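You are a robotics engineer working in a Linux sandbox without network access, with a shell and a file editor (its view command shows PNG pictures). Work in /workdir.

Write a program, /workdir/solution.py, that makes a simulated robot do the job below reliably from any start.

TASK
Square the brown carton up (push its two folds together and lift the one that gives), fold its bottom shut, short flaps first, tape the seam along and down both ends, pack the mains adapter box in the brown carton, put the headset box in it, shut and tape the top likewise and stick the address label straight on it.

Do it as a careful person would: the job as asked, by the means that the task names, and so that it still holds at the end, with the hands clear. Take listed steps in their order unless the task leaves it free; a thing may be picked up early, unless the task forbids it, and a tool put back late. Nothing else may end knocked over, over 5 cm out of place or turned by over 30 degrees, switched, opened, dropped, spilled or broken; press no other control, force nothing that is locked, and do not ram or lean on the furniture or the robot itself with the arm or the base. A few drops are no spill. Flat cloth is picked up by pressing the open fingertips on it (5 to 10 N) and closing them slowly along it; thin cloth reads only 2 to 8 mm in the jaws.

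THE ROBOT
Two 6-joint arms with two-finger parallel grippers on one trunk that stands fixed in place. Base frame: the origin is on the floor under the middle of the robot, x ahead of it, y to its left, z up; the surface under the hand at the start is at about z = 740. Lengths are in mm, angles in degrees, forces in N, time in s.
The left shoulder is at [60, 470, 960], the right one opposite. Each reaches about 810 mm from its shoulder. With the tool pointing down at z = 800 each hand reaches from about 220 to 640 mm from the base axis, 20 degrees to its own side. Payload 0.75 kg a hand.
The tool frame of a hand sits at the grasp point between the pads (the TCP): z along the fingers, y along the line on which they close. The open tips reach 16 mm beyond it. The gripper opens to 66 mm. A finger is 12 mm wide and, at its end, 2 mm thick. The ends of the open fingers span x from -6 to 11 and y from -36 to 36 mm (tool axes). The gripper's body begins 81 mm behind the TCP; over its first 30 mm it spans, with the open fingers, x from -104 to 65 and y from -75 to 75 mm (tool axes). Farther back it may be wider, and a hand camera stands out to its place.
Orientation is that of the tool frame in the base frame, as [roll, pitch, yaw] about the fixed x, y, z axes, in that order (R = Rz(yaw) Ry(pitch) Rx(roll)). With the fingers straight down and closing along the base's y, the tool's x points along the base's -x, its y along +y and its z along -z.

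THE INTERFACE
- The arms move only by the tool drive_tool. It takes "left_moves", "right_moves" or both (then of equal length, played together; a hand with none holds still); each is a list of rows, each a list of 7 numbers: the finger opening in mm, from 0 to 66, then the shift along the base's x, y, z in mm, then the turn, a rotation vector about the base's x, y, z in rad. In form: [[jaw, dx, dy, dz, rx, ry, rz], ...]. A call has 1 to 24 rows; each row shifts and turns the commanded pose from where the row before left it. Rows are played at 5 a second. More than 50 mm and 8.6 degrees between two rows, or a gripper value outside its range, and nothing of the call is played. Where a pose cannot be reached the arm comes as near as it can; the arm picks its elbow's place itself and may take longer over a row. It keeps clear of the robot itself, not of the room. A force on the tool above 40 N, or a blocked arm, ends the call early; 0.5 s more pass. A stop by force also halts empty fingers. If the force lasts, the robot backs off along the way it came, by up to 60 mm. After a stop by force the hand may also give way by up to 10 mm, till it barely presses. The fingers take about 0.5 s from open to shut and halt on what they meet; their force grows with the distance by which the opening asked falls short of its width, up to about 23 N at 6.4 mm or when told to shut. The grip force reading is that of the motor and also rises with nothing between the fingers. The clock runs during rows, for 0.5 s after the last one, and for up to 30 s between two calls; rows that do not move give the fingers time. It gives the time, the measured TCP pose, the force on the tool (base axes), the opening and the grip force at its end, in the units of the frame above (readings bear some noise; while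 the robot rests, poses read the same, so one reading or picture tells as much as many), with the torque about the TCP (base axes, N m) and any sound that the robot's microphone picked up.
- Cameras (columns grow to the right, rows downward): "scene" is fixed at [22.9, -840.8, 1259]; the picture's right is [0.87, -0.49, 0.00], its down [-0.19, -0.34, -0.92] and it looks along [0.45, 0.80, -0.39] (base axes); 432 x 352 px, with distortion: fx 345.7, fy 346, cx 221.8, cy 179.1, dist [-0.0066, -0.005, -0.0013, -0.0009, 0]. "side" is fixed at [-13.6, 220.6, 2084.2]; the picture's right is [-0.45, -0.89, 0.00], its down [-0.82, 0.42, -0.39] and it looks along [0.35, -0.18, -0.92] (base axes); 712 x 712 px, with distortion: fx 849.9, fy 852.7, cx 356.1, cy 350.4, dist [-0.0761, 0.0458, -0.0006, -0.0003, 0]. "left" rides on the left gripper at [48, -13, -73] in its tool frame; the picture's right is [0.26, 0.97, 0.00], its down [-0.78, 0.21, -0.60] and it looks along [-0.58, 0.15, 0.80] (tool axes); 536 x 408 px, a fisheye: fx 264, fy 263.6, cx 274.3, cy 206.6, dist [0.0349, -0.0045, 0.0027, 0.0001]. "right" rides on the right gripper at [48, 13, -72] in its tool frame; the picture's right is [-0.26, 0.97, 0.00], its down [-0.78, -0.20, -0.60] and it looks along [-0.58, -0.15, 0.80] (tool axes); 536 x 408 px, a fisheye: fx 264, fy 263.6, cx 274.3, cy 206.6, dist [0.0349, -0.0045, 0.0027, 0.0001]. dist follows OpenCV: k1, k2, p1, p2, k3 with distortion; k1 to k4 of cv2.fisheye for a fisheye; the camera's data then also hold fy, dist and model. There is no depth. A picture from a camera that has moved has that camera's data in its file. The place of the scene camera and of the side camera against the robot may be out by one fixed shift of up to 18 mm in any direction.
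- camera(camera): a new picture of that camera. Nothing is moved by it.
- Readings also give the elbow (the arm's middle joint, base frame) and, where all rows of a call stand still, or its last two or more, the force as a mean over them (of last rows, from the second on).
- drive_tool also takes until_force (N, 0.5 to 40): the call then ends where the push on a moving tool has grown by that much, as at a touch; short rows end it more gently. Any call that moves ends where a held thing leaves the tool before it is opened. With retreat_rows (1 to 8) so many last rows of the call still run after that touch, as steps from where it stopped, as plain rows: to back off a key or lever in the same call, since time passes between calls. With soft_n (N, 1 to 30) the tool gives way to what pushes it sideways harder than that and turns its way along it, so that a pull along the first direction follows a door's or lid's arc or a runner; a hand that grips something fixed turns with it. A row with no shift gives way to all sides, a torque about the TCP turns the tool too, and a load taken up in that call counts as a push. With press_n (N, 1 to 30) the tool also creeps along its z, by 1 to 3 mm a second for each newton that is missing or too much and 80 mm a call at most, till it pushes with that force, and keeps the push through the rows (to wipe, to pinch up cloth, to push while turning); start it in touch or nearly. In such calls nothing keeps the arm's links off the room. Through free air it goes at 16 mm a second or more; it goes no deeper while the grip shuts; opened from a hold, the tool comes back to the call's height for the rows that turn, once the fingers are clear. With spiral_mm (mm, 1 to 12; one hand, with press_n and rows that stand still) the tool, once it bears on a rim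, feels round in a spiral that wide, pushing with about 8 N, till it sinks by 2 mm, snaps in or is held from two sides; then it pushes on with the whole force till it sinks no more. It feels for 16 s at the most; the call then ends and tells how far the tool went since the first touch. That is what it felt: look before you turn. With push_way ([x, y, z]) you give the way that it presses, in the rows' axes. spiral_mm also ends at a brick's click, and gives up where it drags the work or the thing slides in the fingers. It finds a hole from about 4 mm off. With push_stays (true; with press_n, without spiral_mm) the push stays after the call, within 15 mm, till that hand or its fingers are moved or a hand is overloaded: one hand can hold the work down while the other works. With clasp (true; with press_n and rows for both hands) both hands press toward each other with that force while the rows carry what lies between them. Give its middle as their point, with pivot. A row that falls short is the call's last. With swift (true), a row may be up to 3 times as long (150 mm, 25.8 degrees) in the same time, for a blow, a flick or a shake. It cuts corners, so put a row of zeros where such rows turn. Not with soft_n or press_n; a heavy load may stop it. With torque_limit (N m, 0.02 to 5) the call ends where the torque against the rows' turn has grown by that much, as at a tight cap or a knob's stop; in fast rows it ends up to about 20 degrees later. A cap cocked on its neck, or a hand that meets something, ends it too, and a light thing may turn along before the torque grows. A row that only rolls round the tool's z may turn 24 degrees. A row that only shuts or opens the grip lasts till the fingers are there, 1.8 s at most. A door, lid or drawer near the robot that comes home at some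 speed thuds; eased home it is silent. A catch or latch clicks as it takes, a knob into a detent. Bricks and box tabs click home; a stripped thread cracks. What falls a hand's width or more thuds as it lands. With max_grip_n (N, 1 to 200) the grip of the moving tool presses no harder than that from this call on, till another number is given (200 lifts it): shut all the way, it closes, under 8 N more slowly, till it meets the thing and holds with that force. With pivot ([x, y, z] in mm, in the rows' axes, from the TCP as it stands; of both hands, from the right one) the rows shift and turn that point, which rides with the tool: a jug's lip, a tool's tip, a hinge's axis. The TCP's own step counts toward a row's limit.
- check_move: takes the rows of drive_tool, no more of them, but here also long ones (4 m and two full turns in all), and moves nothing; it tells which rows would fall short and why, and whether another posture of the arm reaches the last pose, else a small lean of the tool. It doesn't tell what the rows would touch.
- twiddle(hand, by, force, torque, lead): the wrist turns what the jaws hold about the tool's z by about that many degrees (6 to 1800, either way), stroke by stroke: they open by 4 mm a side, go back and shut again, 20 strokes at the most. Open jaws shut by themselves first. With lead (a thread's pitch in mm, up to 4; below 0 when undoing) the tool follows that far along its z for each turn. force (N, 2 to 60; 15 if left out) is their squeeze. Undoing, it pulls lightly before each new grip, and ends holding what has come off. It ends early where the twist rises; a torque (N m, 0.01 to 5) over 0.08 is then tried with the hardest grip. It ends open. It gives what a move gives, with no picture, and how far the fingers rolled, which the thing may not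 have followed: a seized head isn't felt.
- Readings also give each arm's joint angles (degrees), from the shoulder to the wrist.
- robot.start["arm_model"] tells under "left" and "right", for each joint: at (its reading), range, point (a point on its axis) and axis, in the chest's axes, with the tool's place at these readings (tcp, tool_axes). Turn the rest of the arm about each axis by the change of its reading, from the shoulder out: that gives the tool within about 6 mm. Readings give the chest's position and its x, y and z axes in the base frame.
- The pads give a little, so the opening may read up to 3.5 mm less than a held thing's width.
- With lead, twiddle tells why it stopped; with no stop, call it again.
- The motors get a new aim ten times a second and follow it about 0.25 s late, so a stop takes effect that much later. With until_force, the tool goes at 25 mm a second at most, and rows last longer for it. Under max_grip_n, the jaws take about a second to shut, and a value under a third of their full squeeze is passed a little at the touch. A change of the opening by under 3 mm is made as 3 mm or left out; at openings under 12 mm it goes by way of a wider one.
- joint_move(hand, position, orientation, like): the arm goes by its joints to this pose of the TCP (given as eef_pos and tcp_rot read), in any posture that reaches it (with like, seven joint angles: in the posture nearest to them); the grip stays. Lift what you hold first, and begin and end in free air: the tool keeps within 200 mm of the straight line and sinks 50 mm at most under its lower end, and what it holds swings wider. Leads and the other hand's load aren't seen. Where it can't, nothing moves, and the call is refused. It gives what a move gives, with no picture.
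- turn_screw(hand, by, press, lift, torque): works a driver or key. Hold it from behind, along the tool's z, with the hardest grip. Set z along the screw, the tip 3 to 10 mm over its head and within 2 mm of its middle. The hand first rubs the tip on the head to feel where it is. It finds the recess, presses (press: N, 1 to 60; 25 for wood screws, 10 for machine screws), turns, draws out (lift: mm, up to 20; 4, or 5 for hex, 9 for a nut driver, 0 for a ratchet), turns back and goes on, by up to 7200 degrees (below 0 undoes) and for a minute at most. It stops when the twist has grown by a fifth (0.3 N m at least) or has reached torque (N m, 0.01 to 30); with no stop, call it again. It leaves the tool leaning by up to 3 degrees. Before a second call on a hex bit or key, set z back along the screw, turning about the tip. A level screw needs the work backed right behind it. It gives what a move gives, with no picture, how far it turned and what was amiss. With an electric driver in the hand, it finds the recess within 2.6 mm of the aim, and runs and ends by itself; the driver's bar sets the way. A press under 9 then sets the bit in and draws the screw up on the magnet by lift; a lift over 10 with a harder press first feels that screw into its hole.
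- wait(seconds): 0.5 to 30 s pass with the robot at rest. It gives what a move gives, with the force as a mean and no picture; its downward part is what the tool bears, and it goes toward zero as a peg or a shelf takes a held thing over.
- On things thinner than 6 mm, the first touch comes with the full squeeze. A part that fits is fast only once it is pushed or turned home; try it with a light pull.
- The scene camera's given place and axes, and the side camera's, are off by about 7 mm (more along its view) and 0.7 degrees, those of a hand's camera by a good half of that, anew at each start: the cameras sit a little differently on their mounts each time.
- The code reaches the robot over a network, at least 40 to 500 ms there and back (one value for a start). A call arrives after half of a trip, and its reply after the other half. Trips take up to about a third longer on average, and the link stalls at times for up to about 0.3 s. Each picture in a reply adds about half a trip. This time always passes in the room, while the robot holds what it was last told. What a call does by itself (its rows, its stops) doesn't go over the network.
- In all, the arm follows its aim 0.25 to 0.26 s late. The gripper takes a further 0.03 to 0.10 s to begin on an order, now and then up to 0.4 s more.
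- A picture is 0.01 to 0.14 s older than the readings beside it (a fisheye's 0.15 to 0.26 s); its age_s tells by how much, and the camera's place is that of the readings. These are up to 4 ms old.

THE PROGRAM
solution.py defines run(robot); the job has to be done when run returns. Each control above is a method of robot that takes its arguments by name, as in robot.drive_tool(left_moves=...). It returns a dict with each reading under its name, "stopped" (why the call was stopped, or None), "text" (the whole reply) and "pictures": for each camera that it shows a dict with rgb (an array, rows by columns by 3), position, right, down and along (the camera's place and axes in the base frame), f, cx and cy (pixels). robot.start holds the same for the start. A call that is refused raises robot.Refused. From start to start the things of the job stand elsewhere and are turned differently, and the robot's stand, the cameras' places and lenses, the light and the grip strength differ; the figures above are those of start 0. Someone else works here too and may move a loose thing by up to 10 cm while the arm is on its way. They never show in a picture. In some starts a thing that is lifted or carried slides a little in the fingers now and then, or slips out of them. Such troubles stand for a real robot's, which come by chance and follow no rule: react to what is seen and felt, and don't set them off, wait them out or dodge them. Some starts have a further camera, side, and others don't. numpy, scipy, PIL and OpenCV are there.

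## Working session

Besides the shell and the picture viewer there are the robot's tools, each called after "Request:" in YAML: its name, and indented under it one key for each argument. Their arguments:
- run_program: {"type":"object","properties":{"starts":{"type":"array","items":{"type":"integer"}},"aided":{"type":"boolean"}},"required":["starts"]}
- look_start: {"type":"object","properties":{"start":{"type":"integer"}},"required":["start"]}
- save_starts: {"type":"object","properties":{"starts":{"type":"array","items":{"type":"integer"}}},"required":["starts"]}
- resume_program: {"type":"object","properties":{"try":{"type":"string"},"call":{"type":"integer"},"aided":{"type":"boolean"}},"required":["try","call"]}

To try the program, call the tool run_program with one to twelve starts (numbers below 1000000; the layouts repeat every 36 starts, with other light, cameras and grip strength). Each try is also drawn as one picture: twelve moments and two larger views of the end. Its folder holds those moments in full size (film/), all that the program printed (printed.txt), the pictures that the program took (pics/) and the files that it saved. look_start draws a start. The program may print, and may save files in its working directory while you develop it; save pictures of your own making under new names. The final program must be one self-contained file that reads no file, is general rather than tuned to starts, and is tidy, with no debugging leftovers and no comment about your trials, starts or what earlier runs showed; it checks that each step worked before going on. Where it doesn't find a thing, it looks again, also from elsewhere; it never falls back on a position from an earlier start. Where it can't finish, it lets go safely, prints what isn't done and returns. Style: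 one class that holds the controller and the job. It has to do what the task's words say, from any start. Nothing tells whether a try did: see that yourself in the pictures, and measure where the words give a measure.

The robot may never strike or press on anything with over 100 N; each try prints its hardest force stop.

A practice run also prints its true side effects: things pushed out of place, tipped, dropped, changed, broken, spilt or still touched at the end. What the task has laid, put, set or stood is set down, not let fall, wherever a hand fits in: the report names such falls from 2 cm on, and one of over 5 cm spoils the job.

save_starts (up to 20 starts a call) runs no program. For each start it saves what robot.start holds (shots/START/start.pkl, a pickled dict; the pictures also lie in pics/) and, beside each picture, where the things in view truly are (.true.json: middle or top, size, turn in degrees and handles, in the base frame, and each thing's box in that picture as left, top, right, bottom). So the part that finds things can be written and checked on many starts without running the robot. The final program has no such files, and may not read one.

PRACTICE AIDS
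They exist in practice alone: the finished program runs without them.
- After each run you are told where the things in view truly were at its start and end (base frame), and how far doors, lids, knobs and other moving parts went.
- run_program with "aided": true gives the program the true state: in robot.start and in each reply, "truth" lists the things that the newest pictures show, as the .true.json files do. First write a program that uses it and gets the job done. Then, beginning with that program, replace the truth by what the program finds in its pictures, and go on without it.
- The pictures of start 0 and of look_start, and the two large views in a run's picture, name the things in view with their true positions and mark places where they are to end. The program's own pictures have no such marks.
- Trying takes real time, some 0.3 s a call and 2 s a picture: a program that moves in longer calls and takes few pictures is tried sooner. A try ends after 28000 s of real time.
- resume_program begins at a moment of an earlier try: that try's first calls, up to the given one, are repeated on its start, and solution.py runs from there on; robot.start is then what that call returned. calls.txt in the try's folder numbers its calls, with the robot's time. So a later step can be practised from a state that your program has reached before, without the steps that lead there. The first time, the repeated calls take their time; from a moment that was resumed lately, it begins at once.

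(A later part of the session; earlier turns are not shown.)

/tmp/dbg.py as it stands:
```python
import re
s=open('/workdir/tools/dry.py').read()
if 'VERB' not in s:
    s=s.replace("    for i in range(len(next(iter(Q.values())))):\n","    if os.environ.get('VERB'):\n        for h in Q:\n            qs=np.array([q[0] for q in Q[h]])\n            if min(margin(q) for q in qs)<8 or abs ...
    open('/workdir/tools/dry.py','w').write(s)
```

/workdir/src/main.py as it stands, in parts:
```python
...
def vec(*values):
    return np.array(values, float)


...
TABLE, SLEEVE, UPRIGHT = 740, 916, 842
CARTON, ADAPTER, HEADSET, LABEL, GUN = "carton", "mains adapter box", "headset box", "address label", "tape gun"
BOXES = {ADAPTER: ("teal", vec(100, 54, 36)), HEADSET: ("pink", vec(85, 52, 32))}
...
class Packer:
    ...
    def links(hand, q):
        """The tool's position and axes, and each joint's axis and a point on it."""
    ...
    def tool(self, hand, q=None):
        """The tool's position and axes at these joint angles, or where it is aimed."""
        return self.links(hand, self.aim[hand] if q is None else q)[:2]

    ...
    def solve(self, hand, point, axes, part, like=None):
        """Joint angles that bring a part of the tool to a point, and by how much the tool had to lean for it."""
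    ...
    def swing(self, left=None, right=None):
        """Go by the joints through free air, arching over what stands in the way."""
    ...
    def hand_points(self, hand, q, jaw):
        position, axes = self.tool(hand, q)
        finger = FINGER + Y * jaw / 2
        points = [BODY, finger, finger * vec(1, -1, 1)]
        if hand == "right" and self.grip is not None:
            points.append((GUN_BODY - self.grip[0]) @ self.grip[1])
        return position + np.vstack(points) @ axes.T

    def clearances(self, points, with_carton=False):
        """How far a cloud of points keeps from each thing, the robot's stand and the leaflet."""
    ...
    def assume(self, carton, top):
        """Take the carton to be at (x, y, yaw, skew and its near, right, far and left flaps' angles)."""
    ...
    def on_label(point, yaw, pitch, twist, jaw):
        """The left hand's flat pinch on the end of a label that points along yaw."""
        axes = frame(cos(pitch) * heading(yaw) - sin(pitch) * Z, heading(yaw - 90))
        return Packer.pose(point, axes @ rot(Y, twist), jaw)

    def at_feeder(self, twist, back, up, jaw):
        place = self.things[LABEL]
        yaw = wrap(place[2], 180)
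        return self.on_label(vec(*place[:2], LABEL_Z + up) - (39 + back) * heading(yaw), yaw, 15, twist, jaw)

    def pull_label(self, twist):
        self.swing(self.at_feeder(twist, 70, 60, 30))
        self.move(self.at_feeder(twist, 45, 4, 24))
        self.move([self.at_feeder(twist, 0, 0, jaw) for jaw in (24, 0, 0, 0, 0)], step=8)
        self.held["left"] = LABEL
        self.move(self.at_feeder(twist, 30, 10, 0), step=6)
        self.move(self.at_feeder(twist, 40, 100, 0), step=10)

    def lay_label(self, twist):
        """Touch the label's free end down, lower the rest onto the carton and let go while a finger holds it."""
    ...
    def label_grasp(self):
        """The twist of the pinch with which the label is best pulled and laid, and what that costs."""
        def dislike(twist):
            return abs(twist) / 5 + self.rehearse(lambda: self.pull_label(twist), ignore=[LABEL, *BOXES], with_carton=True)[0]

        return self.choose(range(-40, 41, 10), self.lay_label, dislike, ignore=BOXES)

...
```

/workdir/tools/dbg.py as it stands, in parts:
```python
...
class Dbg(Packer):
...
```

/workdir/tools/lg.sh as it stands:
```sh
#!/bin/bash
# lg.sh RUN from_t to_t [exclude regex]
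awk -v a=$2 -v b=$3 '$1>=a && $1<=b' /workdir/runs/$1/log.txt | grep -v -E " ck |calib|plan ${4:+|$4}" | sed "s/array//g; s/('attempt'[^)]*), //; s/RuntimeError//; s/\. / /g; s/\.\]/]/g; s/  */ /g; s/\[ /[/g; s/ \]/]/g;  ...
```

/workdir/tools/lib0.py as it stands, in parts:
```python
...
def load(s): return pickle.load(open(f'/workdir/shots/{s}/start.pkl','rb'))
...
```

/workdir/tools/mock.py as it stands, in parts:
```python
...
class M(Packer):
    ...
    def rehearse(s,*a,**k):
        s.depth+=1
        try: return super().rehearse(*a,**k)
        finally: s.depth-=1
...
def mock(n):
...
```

View /workdir/runs/094_start145/film.png

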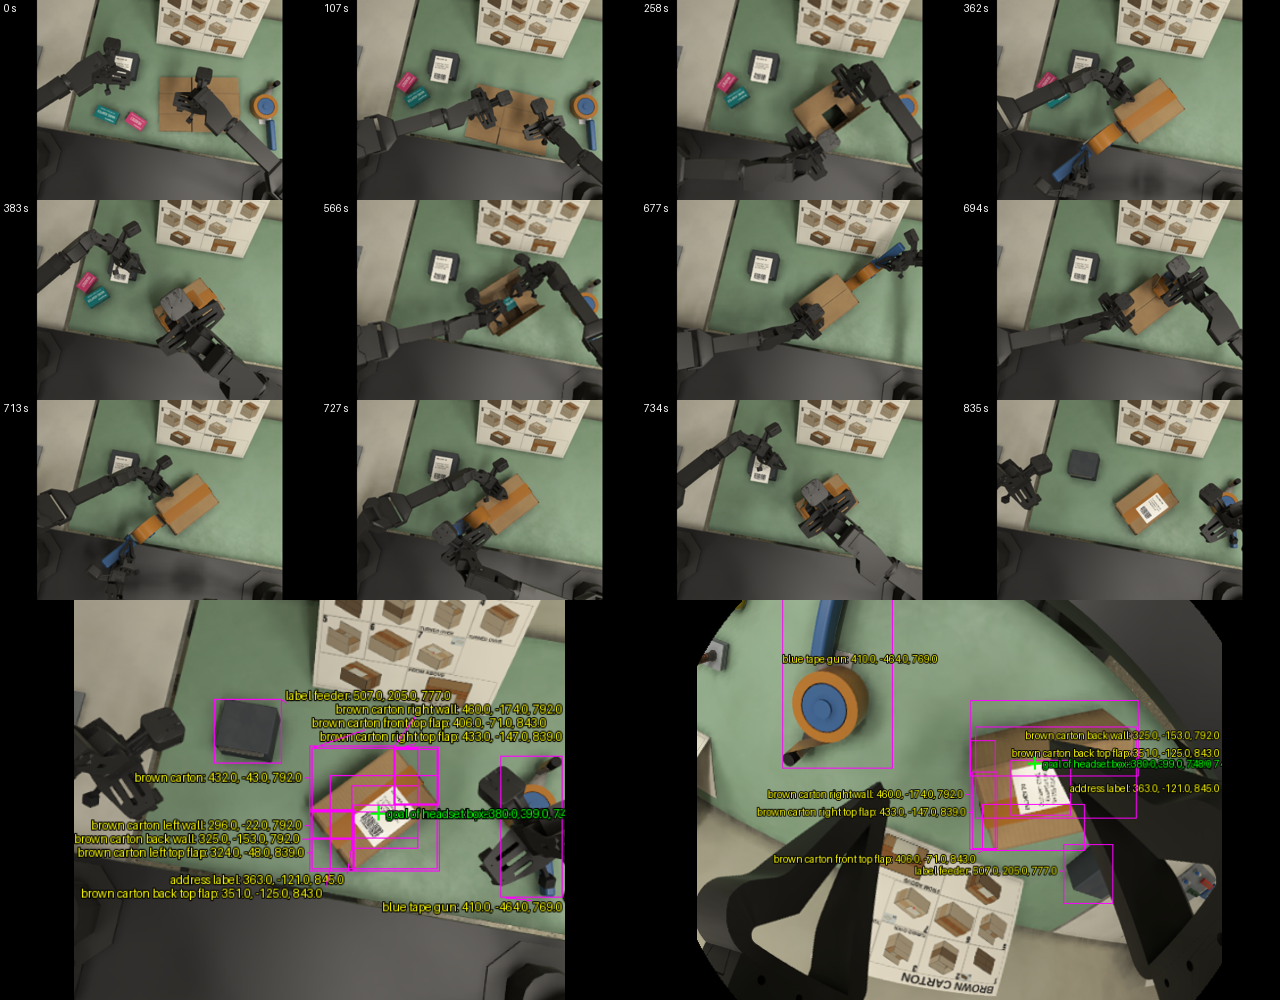

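```bash
cd /workdir; tail -n 16 runs/094_start107/calls.txt | cut -c1-220; cat > /tmp/l1.py <<'EOF'
import sys; sys.path.insert(0,'/workdir/tools')
from mock import *
s=mock(35); s.__dict__.update(pickle.load(open('/workdir/runs/094_start107/ck_12.pkl','rb'))); s.things[LABEL]=vec(419.4,213,8.6)
print(s.label_grasp())
for tw in range(-60,61,10):
    c,p=s.rehearse(lambda:s.pull_label(tw),ignore=[LABEL,*BOXES],with_carton=True); c2=s.rehearse(lambda:s.lay_label(tw),ignore=BOXES)[0]
    if p is None: print(tw,'x'); continue
    q,sl=s.solve('left',*s.at_feeder(tw,45,4,24)[:3]); L=s.links('left',q)
    print(tw,round(c,1),round(c2,1),{k[:5]:round(v) for k,v in s.clearances(p,True).items() if v<30},q.round(),sl,'elbow',L[3][2].round(),'wrist',L[3][3].round())
EOF
python3 /tmp/l1.py; python3 - <<'EOF'
import cv2,glob
im=cv2.imread(glob.glob('/workdir/start0/pics/000_side.png')[0]); print(im.shape)
import json
for f in sorted(glob.glob('/workdir/shots/*/pics/*.true.json'))[:200]:
    d=json.load(open(f)); L=d if isinstance(d,list) else d.get('things',[])
    for t in L:
        if t.get('name')=='leaflet':
            b=[v for k,v in t.items() if 'box' in k]
            if b and (b[0][2]-b[0][0])*(b[0][3]-b[0][1])>45000: print(f,b)
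EOF
```

```text
462 883.3 s camera
463 886.2 s drive_tool
464 887.5 s drive_tool
465 887.5 s camera
466 887.7 s camera
467 889.4 s drive_tool
468 889.5 s camera
469 889.6 s camera
470 890.7 s drive_tool
471 896.1 s drive_tool
472 900.1 s drive_tool
473 901.1 s wait
474 901.2 s camera
475 901.3 s camera
476 901.5 s camera
477 901.6 s camera
(0, 0.0, array([[ 284.7,  -12.4, 1038.3],
       [ 263.4,    8.1, 1043.5],
       [ 281. ,   -8.8, 1008.7],
       ...,
       [ 379.3, -127.2, 1029.3],
       [ 396.9, -144.1, 1017.9],
       [ 414.5, -161.1, 1006.4]], shape=(2432, 3)))
-60 47.9 105.7 {'addre': -17, 'stand': 13, 'carto': -29} [  67.   61.   73.  -49.  116. -136.] 0 elbow [ 173.  202. 1055.] wrist [257.   2. 848.]
-50 10.9 80.2 {'addre': -17, 'stand': 10, 'carto': 7} [  70.   55.   83.  -53.  107. -134.] 0 elbow [ 156.  206. 1081.] wrist [224.  20. 856.]
-40 0 63.7 {'addre': -17, 'stand': 7} [  72.   51.   93.  -57.   99. -130.] 0 elbow [ 142.  213. 1104.] wrist [196.  43. 863.]
-30 0 49.5 {'addre': -16, 'stand': 6} [  74.   46.  102.  -63.   91. -126.] 0 elbow [ 129.  221. 1124.] wrist [171.  71. 868.]
-20 0 38.0 {'addre': -16, 'stand': 7} [  76.   42.  112.  -70.   84. -121.] 0 elbow [ 120.  231. 1141.] wrist [151. 103. 872.]
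-10 0 29.5 {'addre': -15, 'stand': 6} [  77.   39.  120.  -79.   78. -114.] 0 elbow [ 114.  240. 1155.] wrist [138. 137. 874.]
0 0 0 {'addre': -14, 'stand': 6} [  77.   37.  129.  -91.   74. -105.] 0 elbow [ 112.  249. 1165.] wrist [130. 174. 875.]
10 0 0 {'addre': -15, 'stand': 5} [  75.   35.  136. -104.   73.  -96.] 0 elbow [ 117.  255. 1170.] wrist [128. 212. 874.]
20 4.8 inf {'addre': -16, 'stand': 1} [  72.   35.  143. -120.   75.  -87.] 0 elbow [ 129.  259. 1171.] wrist [133. 249. 871.]
30 0 0 {'addre': -16, 'stand': 4} [  66.   36.  148. -137.   80.  -79.] 0 elbow [ 153.  264. 1166.] wrist [144. 285. 867.]
40 9.5 0 {'addre': -17, 'stand': 1} [  57.   39.  151. -156.   88.  -76.] 0 elbow [ 189.  274. 1156.] wrist [160. 318. 861.]
50 x
60 12.0 0 {'addre': -17, 'stand': -1} [ 33.  43. 150. 161.  96. -81.] 0 elbow [ 269.  334. 1137.] wrist [209. 373. 846.]
(712, 712, 3)
/workdir/shots/107/pics/000_right.true.json [[198, 227, 497, 449]]
/workdir/shots/107/pics/000_side.true.json [[-10, 277, 223, 584]]
/workdir/shots/11/pics/000_side.true.json [[262, -1, 503, 228]]
/workdir/shots/110/pics/000_left.true.json [[-38, 194, 173, 433]]
/workdir/shots/110/pics/000_right.true.json [[210, 184, 460, 377]]
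/workdir/shots/110/pics/000_side.true.json [[-10, 362, 298, 629]]
/workdir/shots/116/pics/000_left.true.json [[16, 177, 223, 395]]
/workdir/shots/116/pics/000_right.true.json [[218, 203, 499, 427]]
/workdir/shots/116/pics/000_side.true.json [[-10, 428, 344, 692]]
/workdir/shots/12/pics/000_right.true.json [[203, 210, 491, 443]]
/workdir/shots/12/pics/000_side.true.json [[-10, 455, 366, 718]]
/workdir/shots/120/pics/000_right.true.json [[179, 259, 470, 434]]
/workdir/shots/120/pics/000_side.true.json [[-9, -16, 299, 391]]
/workdir/shots/122/pics/000_right.true.json [[158, 213, 456, 395]]
/workdir/shots/122/pics/000_side.true.json [[-11, 343, 269, 643]]
/workdir/shots/125/pics/000_right.true.json [[196, 238, 479, 432]]
/workdir/shots/125/pics/000_side.true.json [[-11, 239, 199, 598]]
/workdir/shots/13/pics/000_right.true.json [[171, 191, 456, 397]]
/workdir/shots/13/pics/000_side.true.json [[-9, 511, 368, 686]]
/workdir/shots/138/pics/000_right.true.json [[177, 233, 441, 407]]
/workdir/shots/138/pics/000_side.true.json [[313, -18, 610, 189]]
/workdir/shots/14/pics/000_right.true.json [[205, 203, 472, 395]]
/workdir/shots/14/pics/000_side.true.json [[149, 531, 486, 717]]
/workdir/shots/16/pics/000_right.true.json [[231, 238, 516, 436]]
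/workdir/shots/16/pics/000_side.true.json [[420, 422, 706, 717]]
```

```bash
cd /workdir; python3 - <<'EOF'
import cv2
im=cv2.imread('/workdir/shots/16/pics/000_side.png')[410:712,410:712]
cv2.imwrite('view/a.png',cv2.resize(im,None,fx=3,fy=3,interpolation=cv2.INTER_CUBIC))
EOF
python3 - <<'EOF'
import pickle,numpy as np
L=pickle.load(open('/workdir/tools/layouts.pkl','rb'))
for n in range(36):
    t=L[n]['T']['address label']; print(n,t['centre'][:2],round(t['yaw']+90),end=' | ')
EOF
```

```text
0 [583.0, 140.0] 14 | 1 [481.0, 205.0] 0 | 2 [496.0, 68.0] -18 | 3 [622.0, 145.0] -38 | 4 [592.0, 200.0] 35 | 5 [538.0, 208.0] 14 | 6 [471.0, 153.0] -18 | 7 [555.0, 114.0] -31 | 8 [389.0, 295.0] 11 | 9 [578.0, 130.0] 12 | 10 [523.0, 10.0] 26 | 11 [617.0, 112.0] -33 | 12 [528.0, 111.0] -6 | 13 [516.0, 183.0] -22 | 14 [494.0, -21.0] -14 | 15 [551.0, 114.0] 30 | 16 [543.0, 176.0] 16 | 17 [481.0, 255.0] 0 | 18 [628.0, 218.0] -11 | 19 [599.0, 155.0] -39 | 20 [538.0, 139.0] 18 | 21 [446.0, 229.0] -19 | 22 [570.0, 36.0] 10 | 23 [547.0, 19.0] 2 | 24 [481.0, 205.0] 0 | 25 [544.0, 63.0] 10 | 26 [615.0, 171.0] 9 | 27 [483.0, 275.0] 19 | 28 [633.0, 111.0] -21 | 29 [592.0, 122.0] 5 | 30 [481.0, 205.0] 0 | 31 [690.0, 247.0] 13 | 32 [521.0, 241.0] 16 | 33 [594.0, 47.0] 7 | 34 [640.0, 84.0] -16 | 35 [426.0, 221.0] 9 | 
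```

View /workdir/view/a.png

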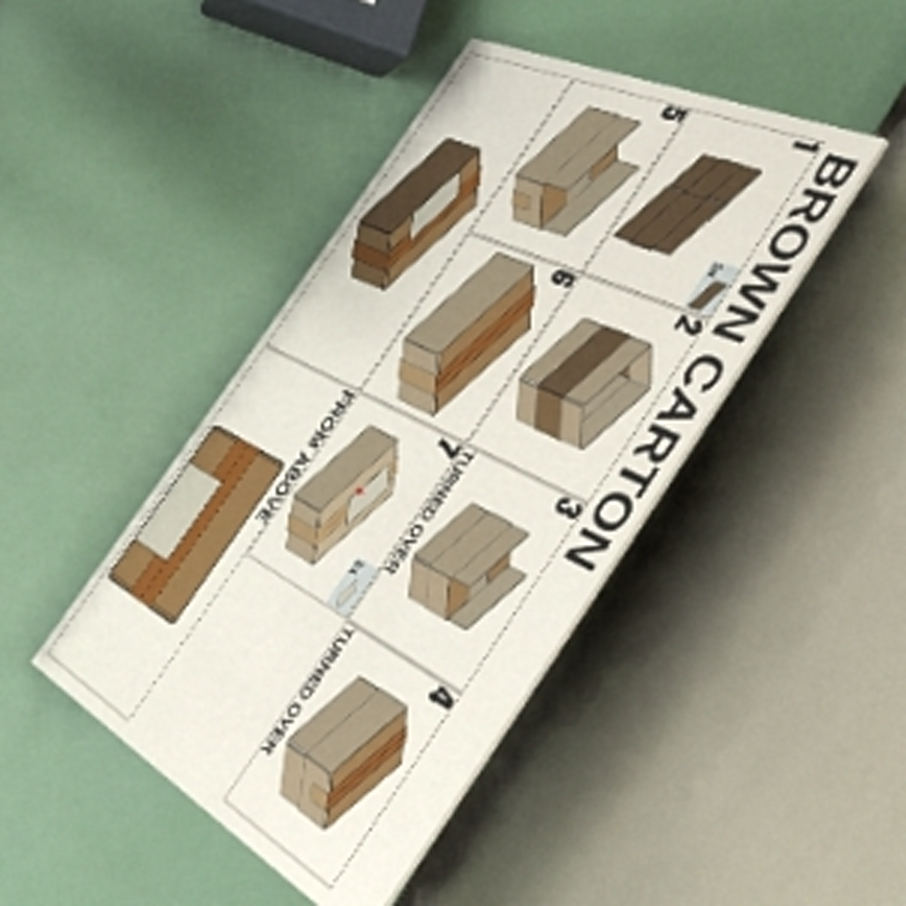

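```bash
cd /workdir; for d in runs/0[89]*_start*; do n=${d##*start}; case $((n%36)) in 8|35|21|27|17) grep -q "L13.. l tip" $d/log.txt 2>/dev/null && echo -n "$d:$((n%36)):$(grep -c 'ck 13' $d/log.txt) ";; esac; done; cat > solution.py <<'EOF'
import sys; sys.path.insert(0,'/workdir/tools')
from dbg import *
def run(robot):
    d=Dbg(robot,500); first=True
    for x,y,yaw,tw,pitch in [(336,200,9,0,15),(336,200,9,0,22),(336,200,9,0,28),(305,278,11,0,15),(305,278,11,0,22),(305,278,11,0,28),(305,278,11,-25,22),(280,240,0,0,22),(360,200,0,0,15),(380,200,0,0,15),(400,200,0,0,15),(336,200,9,30,15),(336,200,9,-30,15)]:
        try:
            w=d.on_label(vec(x,y,930),yaw,pitch,tw,24); d.swing(w)
        except RuntimeError as e: print(x,y,pitch,tw,e); continue
        p0=d.sent['left'][0]; low=None
        def ok(z):
            global first
            r=robot.check_move(left_moves=[[24,0,0,float(z-930),0,0,0]]); return r['text']
        if first: print(ok(850)); print(ok(780)); first=False
        lo,hi=760,900
        for _ in range(6):
            m=(lo+hi)/2; t=ok(m)
            if 'short' in t and 'No row' not in t and 'no row' not in t: lo=m
            else: hi=m
        q=d.solve('left',*d.on_label(vec(x,y,hi),yaw,pitch,tw,24)[:3])[0]
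        print(x,y,tw,pitch,'lowest %.0f'%hi,'cmd-aim %.0f'%(p0[2]-d.tool('left')[0][2]),'model room %.0f'%d.clearances(d.hand_points('left',q,24))['stand'],'wrist',d.links('left',q)[3][3].round())
EOF
```

```text
runs/094_start107:35:0 runs/094_start93:21:1 
```

Request:
run_program:
  starts: [0]
  aided: true

```text
start 0: the program ran to its end; ended at 39 s after 94 calls; force stops 0; side effects: none; picture: runs/095_start0/film.png
truly, at the start (base frame, mm): brown carton middle [471.0, -62.0, 742.0], turned -88.0 degrees; mains adapter box middle [308.0, 115.0, 758.0], turned 91.0 degrees; brown carton inside top [427.0, -63.0, 818.0], turned -88.0 degrees; headset box middle [404.0, 240.0, 756.0], turned 153.0 degrees; address label middle [583.0, 140.0, 815.0], turned -76.0 degrees; brown carton front bottom flap middle [383.0, -65.0, 742.0], turned to 0.0 degrees (shut 90.0, open 0.0); brown carton left bottom flap middle [385.0, -30.0, 748.0], turned to 0.0 degrees (shut 90.0, open 0.0); brown carton back bottom flap middle [389.0, -215.0, 751.0], turned to 0.0 degrees (shut 90.0, open 0.0); brown carton right bottom flap middle [394.0, -250.0, 744.0], turned to -0.0 degrees (shut 90.0, open 0.0); brown carton left wall middle [470.0, -27.0, 748.0], turned to 2.0 degrees (shut 90.0, open 0.0); brown carton back wall middle [478.0, -211.0, 751.0], turned to 178.0 degrees (shut 90.0, open 0.0); brown carton right wall middle [479.0, -247.0, 744.0], turned to 2.0 degrees (shut 90.0, open 0.0); brown carton left top flap middle [555.0, -23.0, 748.0], turned to 0.0 degrees (shut 90.0, open 0.0); brown carton front top flap middle [560.0, -58.0, 742.0], turned to 0.0 degrees (shut 90.0, open 0.0); label feeder middle [608.0, 146.0, 777.0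], turned -76.0 degrees; brown carton back top flap middle [566.0, -208.0, 751.0], turned to 0.0 degrees (shut 90.0, open 0.0)
truly, at the end (base frame, mm): brown carton middle [471.0, -62.0, 742.0], turned -88.0 degrees; mains adapter box middle [308.0, 115.0, 758.0], turned 91.0 degrees; brown carton inside top [427.0, -63.0, 818.0], turned -88.0 degrees; headset box middle [404.0, 240.0, 756.0], turned 153.0 degrees; address label middle [583.0, 140.0, 815.0], turned -76.0 degrees; brown carton front bottom flap middle [383.0, -65.0, 742.0], turned to 0.0 degrees (shut 90.0, open 0.0); brown carton left bottom flap middle [385.0, -30.0, 748.0], turned to 0.0 degrees (shut 90.0, open 0.0); brown carton back bottom flap middle [389.0, -215.0, 751.0], turned to 0.0 degrees (shut 90.0, open 0.0); brown carton right bottom flap middle [394.0, -250.0, 744.0], turned to -0.0 degrees (shut 90.0, open 0.0); brown carton left wall middle [470.0, -27.0, 748.0], turned to 2.0 degrees (shut 90.0, open 0.0); brown carton back wall middle [478.0, -211.0, 751.0], turned to 178.0 degrees (shut 90.0, open 0.0); brown carton right wall middle [479.0, -247.0, 744.0], turned to 2.0 degrees (shut 90.0, open 0.0); label feeder middle [608.0, 146.0, 777.0], turned -76.0 degrees; brown carton left top flap middle [555.0, -23.0, 748.0], turned to 0.0 degrees (shut 90.0, open 0.0); brown carton front top flap middle [560.0, -58.0, 742.0], turned to 0.0 degrees (shut 90.0, open 0.0); brown carton back top flap middle [566.0, -208.0, 751.0], turned to 0.0 degrees (shut 90.0, open 0.0)
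truly, parts that move: brown carton front bottom flap turns from 90 (shut) to 0 (open) degrees: 0 at the start, 0 to 0 on the way, 0 at the end; brown carton left bottom flap turns from 90 (shut) to 0 (open) degrees: 0 at the start, 0 to 0 on the way, 0 at the end; brown carton back bottom flap turns from 90 (shut) to 0 (open) degrees: 0 at the start, 0 to 0 on the way, 0 at the end; brown carton right bottom flap turns from 90 (shut) to 0 (open) degrees: -0 at the start, -0 to -0 on the way, -0 at the end; brown carton left wall turns from 90 (shut) to 0 (open) degrees: 2 at the start, 2 to 2 on the way, 2 at the end; brown carton back wall turns from 90 (shut) to 0 (open) degrees: 178 at the start, 178 to 178 on the way, 178 at the end; brown carton right wall turns from 90 (shut) to 0 (open) degrees: 2 at the start, 2 to 2 on the way, 2 at the end; brown carton left top flap turns from 90 (shut) to 0 (open) degrees: 0 at the start, 0 to 0 on the way, 0 at the end
every row is in reach
left hand would fall short: row 1 (row 1: the arm would meet the robot's body; short by 46.0 mm and 0.0 degrees; no clear posture reaches the last pose from here; it does with the tool turned by [-4.0, 10.0, -10.0] degrees about the base axes)
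336 200 0 15 lowest 826 cmd-aim 2 model room 7 wrist [129. 172. 881.]
336 200 0 22 lowest 795 cmd-aim 11 model room -0 wrist [138. 174. 876.]
336 200 0 28 lowest 778 cmd-aim 11 model room 2 wrist [147. 175. 879.]
305 278 0 15 lowest 867 cmd-aim 6 model room -0 wrist [100. 243. 923.]
305 278 0 22 lowest 850 cmd-aim 7 model room -1 wrist [108. 245. 930.]
305 278 0 28 lowest 837 cmd-aim 7 model room -3 wrist [117. 247. 938.]
305 278 -25 22 lowest 808 cmd-aim 4 model room -22 wrist [142. 158. 882.]
280 240 0 22 lowest 861 cmd-aim 5 model room -1 wrist [ 80. 245. 941.]
360 200 0 15 lowest 808 cmd-aim 5 model room 10 wrist [152. 205. 864.]
380 200 0 15 lowest 793 cmd-aim 6 model room -2 wrist [172. 205. 849.]
400 200 0 15 lowest 786 cmd-aim 6 model room -9 wrist [192. 205. 842.]
336 200 30 15 lowest 823 cmd-aim 7 model room 8 wrist [143. 283. 871.]
336 200 -30 15 lowest 812 cmd-aim 6 model room 2 wrist [172.  69. 861.]
```

```bash
cd /workdir; cat > /tmp/l2.py <<'EOF'
import sys; sys.path.insert(0,'/workdir/tools')
from mock import *
for n in range(36):
    s=mock(n); x=max(s.edge+115,340); x+=30*(x<360); s.assume(np.r_[x-8,-99,-44,90,90,90,90,90],UPRIGHT)
    for b in BOXES: s.things.pop(b)
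    tw,c,_=s.label_grasp(); p=s.rehearse(lambda:s.pull_label(tw),ignore=[LABEL],with_carton=True)[1]
    r=s.clearances(p,True)
    if c>0 or r['stand']<20: print(n,s.things[LABEL].round(),tw,round(c,1),{k[:5]:round(v) for k,v in r.items() if v<25 and k!=LABEL})
s=mock(8); s.assume(np.r_[362,-99,-44,90,90,90,90,90],UPRIGHT); s.loud=True
for tw in (-10,-30): print(tw); s.rehearse(lambda:s.lay_label(tw),ignore=BOXES)
EOF
python3 /tmp/l2.py; for d in runs/0[789]*_start*; do n=${d##*start}; [ -f $d/log.txt ] && grep -q 'ck 13' $d/log.txt && echo -n "$((n%36)) "; done | tr ' ' '\n' | sort -n | uniq | tr '\n' ' '
```

```text
4 [592. 200.  35.] 30 6.0 {}
7 [555. 114. -31.] 10 2.8 {}
8 [389. 295.  11.] 10 65.8 {'stand': -18}
9 [578. 130.  12.] 10 3.5 {'carto': 17}
10 [523.  10.  26.] 40 65.7 {'carto': -40}
11 [617. 112. -33.] -10 2.0 {}
14 [494. -21. -14.] 30 36.2 {'carto': -12}
15 [551. 114.  30.] 40 25.6 {'carto': 0}
20 [538. 139.  18.] 30 6.0 {}
21 [446. 229. -19.] 40 8.0 {'stand': 15}
22 [570.  36.  10.] 40 13.8 {'carto': 12}
23 [547.  19.   2.] 40 28.7 {'carto': -3}
25 [544.  63.  10.] 40 11.1 {'carto': 15}
33 [594.  47.   7.] 30 7.9 {'carto': 16}
35 [426. 221.   9.] 0 0.0 {'stand': 7}
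-10
    ('lay_label', 1345) left [  80.   41.   96. -113.   49. -134.] slack 0 {'stand': 0}
    ('lay_label', 1345) left [  79.   41.   95. -105.   44. -142.] slack 0 {'stand': 3}
    ('lay_label', 1350) left [  82.   37.  102. -106.   47. -137.] slack 0 {'stand': -6}
-30
    ('lay_label', 1345) left [  86.   49.   81.  -93.   70. -147.] slack 0 {'stand': -4}
    ('lay_label', 1345) left [  86.   49.   81.  -89.   68. -151.] slack 0 {'stand': -6}
    ('lay_label', 1345) left [  86.   49.   80.  -84.   65. -158.] slack 0 {'stand': -5}
    ('lay_label', 1350) left [  86.   48.   80.  -83.   66. -158.] slack 0 {'stand': -3}
    ('lay_label', 1350) left [  86.   48.   80.  -83.   66. -158.] slack 0 {'stand': -3}
    ('lay_label', 1350) left [  86.   48.   80.  -83.   66. -158.] slack 0 {'stand': -3}
    ('lay_label', 1350) left [  89.   45.   88.  -84.   67. -153.] slack 0 {'stand': -14}
0 1 2 3 4 5 6 9 12 13 14 17 20 21 22 23 31 32 33 34 
```

```bash
cd /workdir; W=150 tools/lg.sh 094_start107 80 130 "opening" | head -16; echo; W=180 tools/lg.sh 094_start107 255 330 "glance" | grep -B9 -A3 FAIL; echo; grep -E "L90[3-9] l.*\| r|L91[0-9] l.*\| r|push_folds \[|opening" runs/094_start78/log.txt | grep -v -E "glance|L91[0-9]" | sed 's/  */ /g; s/\[ /[/g; s/\. / /g' | cut -c1-150 | head -32
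```

```text
 84 L1284 l tip[-341 197 114] lag[1 0 0] F[-7 -2 -1] g65.9 
 85 find HDS [330.8 231.5 83.4] err [3.7 -1.2 -0.4] (54, 0.93)
 86 L1286 l tip[-339 197 113] lag[2 0 1] F[-7 0 1] g65.9 
 87 L1288 l tip[-337 197 71] lag[0 0 0] F[0 -1 4] g65.2 
 87 FAIL make room ('a move was cut short (stopped in row 3 (left hand): the force on the tool passed its limit at 50 N (the readings are from after t
 87 fail [308.4 -152.8 -63.2] z746  
 96 look [309 -152 -63 2 1 3 1 -3] err [0.4 1.2 -0] z746 fit (208, 0.89)

 290 L996 l tip[-37 -12 2] lag[-2 5 -4] F[2 -1 6] g50.0 | r tip[41 8 2] lag[-5 -2 -4] F[2 1 5] g50.0 
 292 L999 l tip[-46 -7 98] lag[-1 0 2] F[-14 3 -4] g50.4 | r tip[41 7 100] lag[2 1 0] F[0 1 -3] g50.4 
 297 look [341 -97 -47 89 -2 56 1 57] err [1.5 0 -0.4] z866 lb52 rb52 lw89 fit (266, 0.89)
 298 L1043 l tip[-136 74 114] lag[-1 0 1] F[8 -2 1] g35.6 
 303 L1043 l tip[-82 75 53] lag[-2 -1 2] F[-8 3 0] g2.5 
 306 L1045 r tip[-24 7 92] lag[0 0 0] F[0 -8 -2] g65.9 
 307 L1046 r tip[-34 7 33] lag[2 0 0] F[1 0 3] g65.9 
 310 L1047 r tip[-44 14 -10] lag[24 -4 -29] F[-9 5 17] g62.3 
 313 L1049 l tip[-76 60 49] lag[-8 -20 -8] F[-5 9 12] g15.5 
 313 FAIL shut and tape the bottom ('a long flap is jammed') [('shut_and_tape', 1535), ('fold_long_flaps', 1049), ('bend', 1038), ('expect', 360)] call 142
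 313 fail [345.6 -105.9 -42.2] z866 tilt 90 bb16 fb-14 lb79 rb79 ft6 lw90 
 324 look [363 -150 -39 88 -7 58 2 57] err [1.9 0.9 -1.3] z866 fb-6 lb52 rb62 lw88 fit (225, 0.89)
 326 L1043 l tip[-137 70 113] lag[-1 0 1] F[2 -1 4] g35.6 

 26 opening [-120 40 -15 25.] {'mains': -2, 'heads': -24, 'addre': 8, 'tape ': 14, 'stand': 9}
 26 plan {'bottom': array([340., -95., -48.]), 'packing': array([340., -70., -82.]), 'opening': array([-120., 40., -15., 25.]), 'top': array([370., -9
 78 opening [-120 40 -15 25.] {'mains': -2, 'heads': -24, 'addre': 9, 'tape ': 14, 'stand': 9}
 78 plan {'bottom': array([340., -95., -48.]), 'packing': array([340., -70., -82.]), 'opening': array([-120., 40., -15., 25.]), 'top': array([370., -9
 159 opening [-120 40 -15 25.] {'addre': 10, 'tape ': 13, 'stand': 9}
 191 opening [-40 0 0 25.] {'addre': 25, 'tape ': 11, 'stand': 9}
 213 opening [0 0 0 25.] {'addre': 24, 'tape ': 11, 'stand': 9}
 238 L904 l tip[-189 0 4] lag[1 -2 0] F[-9 -1 7] g0.0 | r tip[186 1 7] lag[3 -1 -2] F[7 -2 -3] g65.9 
 242 L906 l tip[-178 -9 6] lag[-11 8 -2] F[1 0 2] g0.0 | r tip[161 0 77] lag[11 0 -5] F[1 0 -6] g65.9 
 251  push_folds [320 -108.5 -90.3] z746 tilt 0 
 259 opening [80 0 30 -25.] {'addre': 5, 'tape ': 19, 'stand': 12}
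 286 opening [-80 0 -30 25.] {'addre': 17, 'tape ': 11, 'stand': 2}
 316 opening [-40 40 0 0.] {'addre': 16, 'tape ': 13, 'stand': 21}
 352 L904 l tip[-188 3 4] lag[0 -3 -1] F[-12 -2 9] g0.0 | r tip[186 2 5] lag[2 -2 -1] F[9 -2 -3] g65.9 
 357 L906 l tip[-180 -3 5] lag[-9 3 -2] F[3 1 0] g0.0 | r tip[162 -1 76] lag[10 1 -4] F[0 -1 -5] g65.9 
 365  push_folds [297.1 -91.4 -88.3] z746 tilt 0 
 372 opening [0 0 0 0.] {'addre': 14, 'tape ': 11}
 394 L904 l tip[-188 2 4] lag[0 -2 -1] F[-13 -3 10] g0.0 | r tip[186 2 4] lag[2 -2 -1] F[9 1 -1] g65.9 
 398 L906 l tip[-183 -2 4] lag[-6 2 -1] F[0 0 3] g0.0 | r tip[161 -2 77] lag[11 2 -5] F[0 0 -4] g65.9 
 406  push_folds [304.1 -95.4 -86.3] z746 tilt 0 
 413 opening [0 0 0 0.] {'addre': 14, 'tape ': 4, 'stand': 9}
 446 L904 l tip[-189 1 4] lag[0 -1 -1] F[-14 -3 10] g0.0 | r tip[186 0 5] lag[2 0 -2] F[7 -1 0] g65.9 
 451 L906 l tip[-188 4 4] lag[-2 -4 0] F[-2 3 3] g0.0 | r tip[171 2 74] lag[1 -2 -2] F[8 0 -5] g65.9 
 459  push_folds [309.6 -87.4 -85.3] z773 tilt 0 lw23 
```

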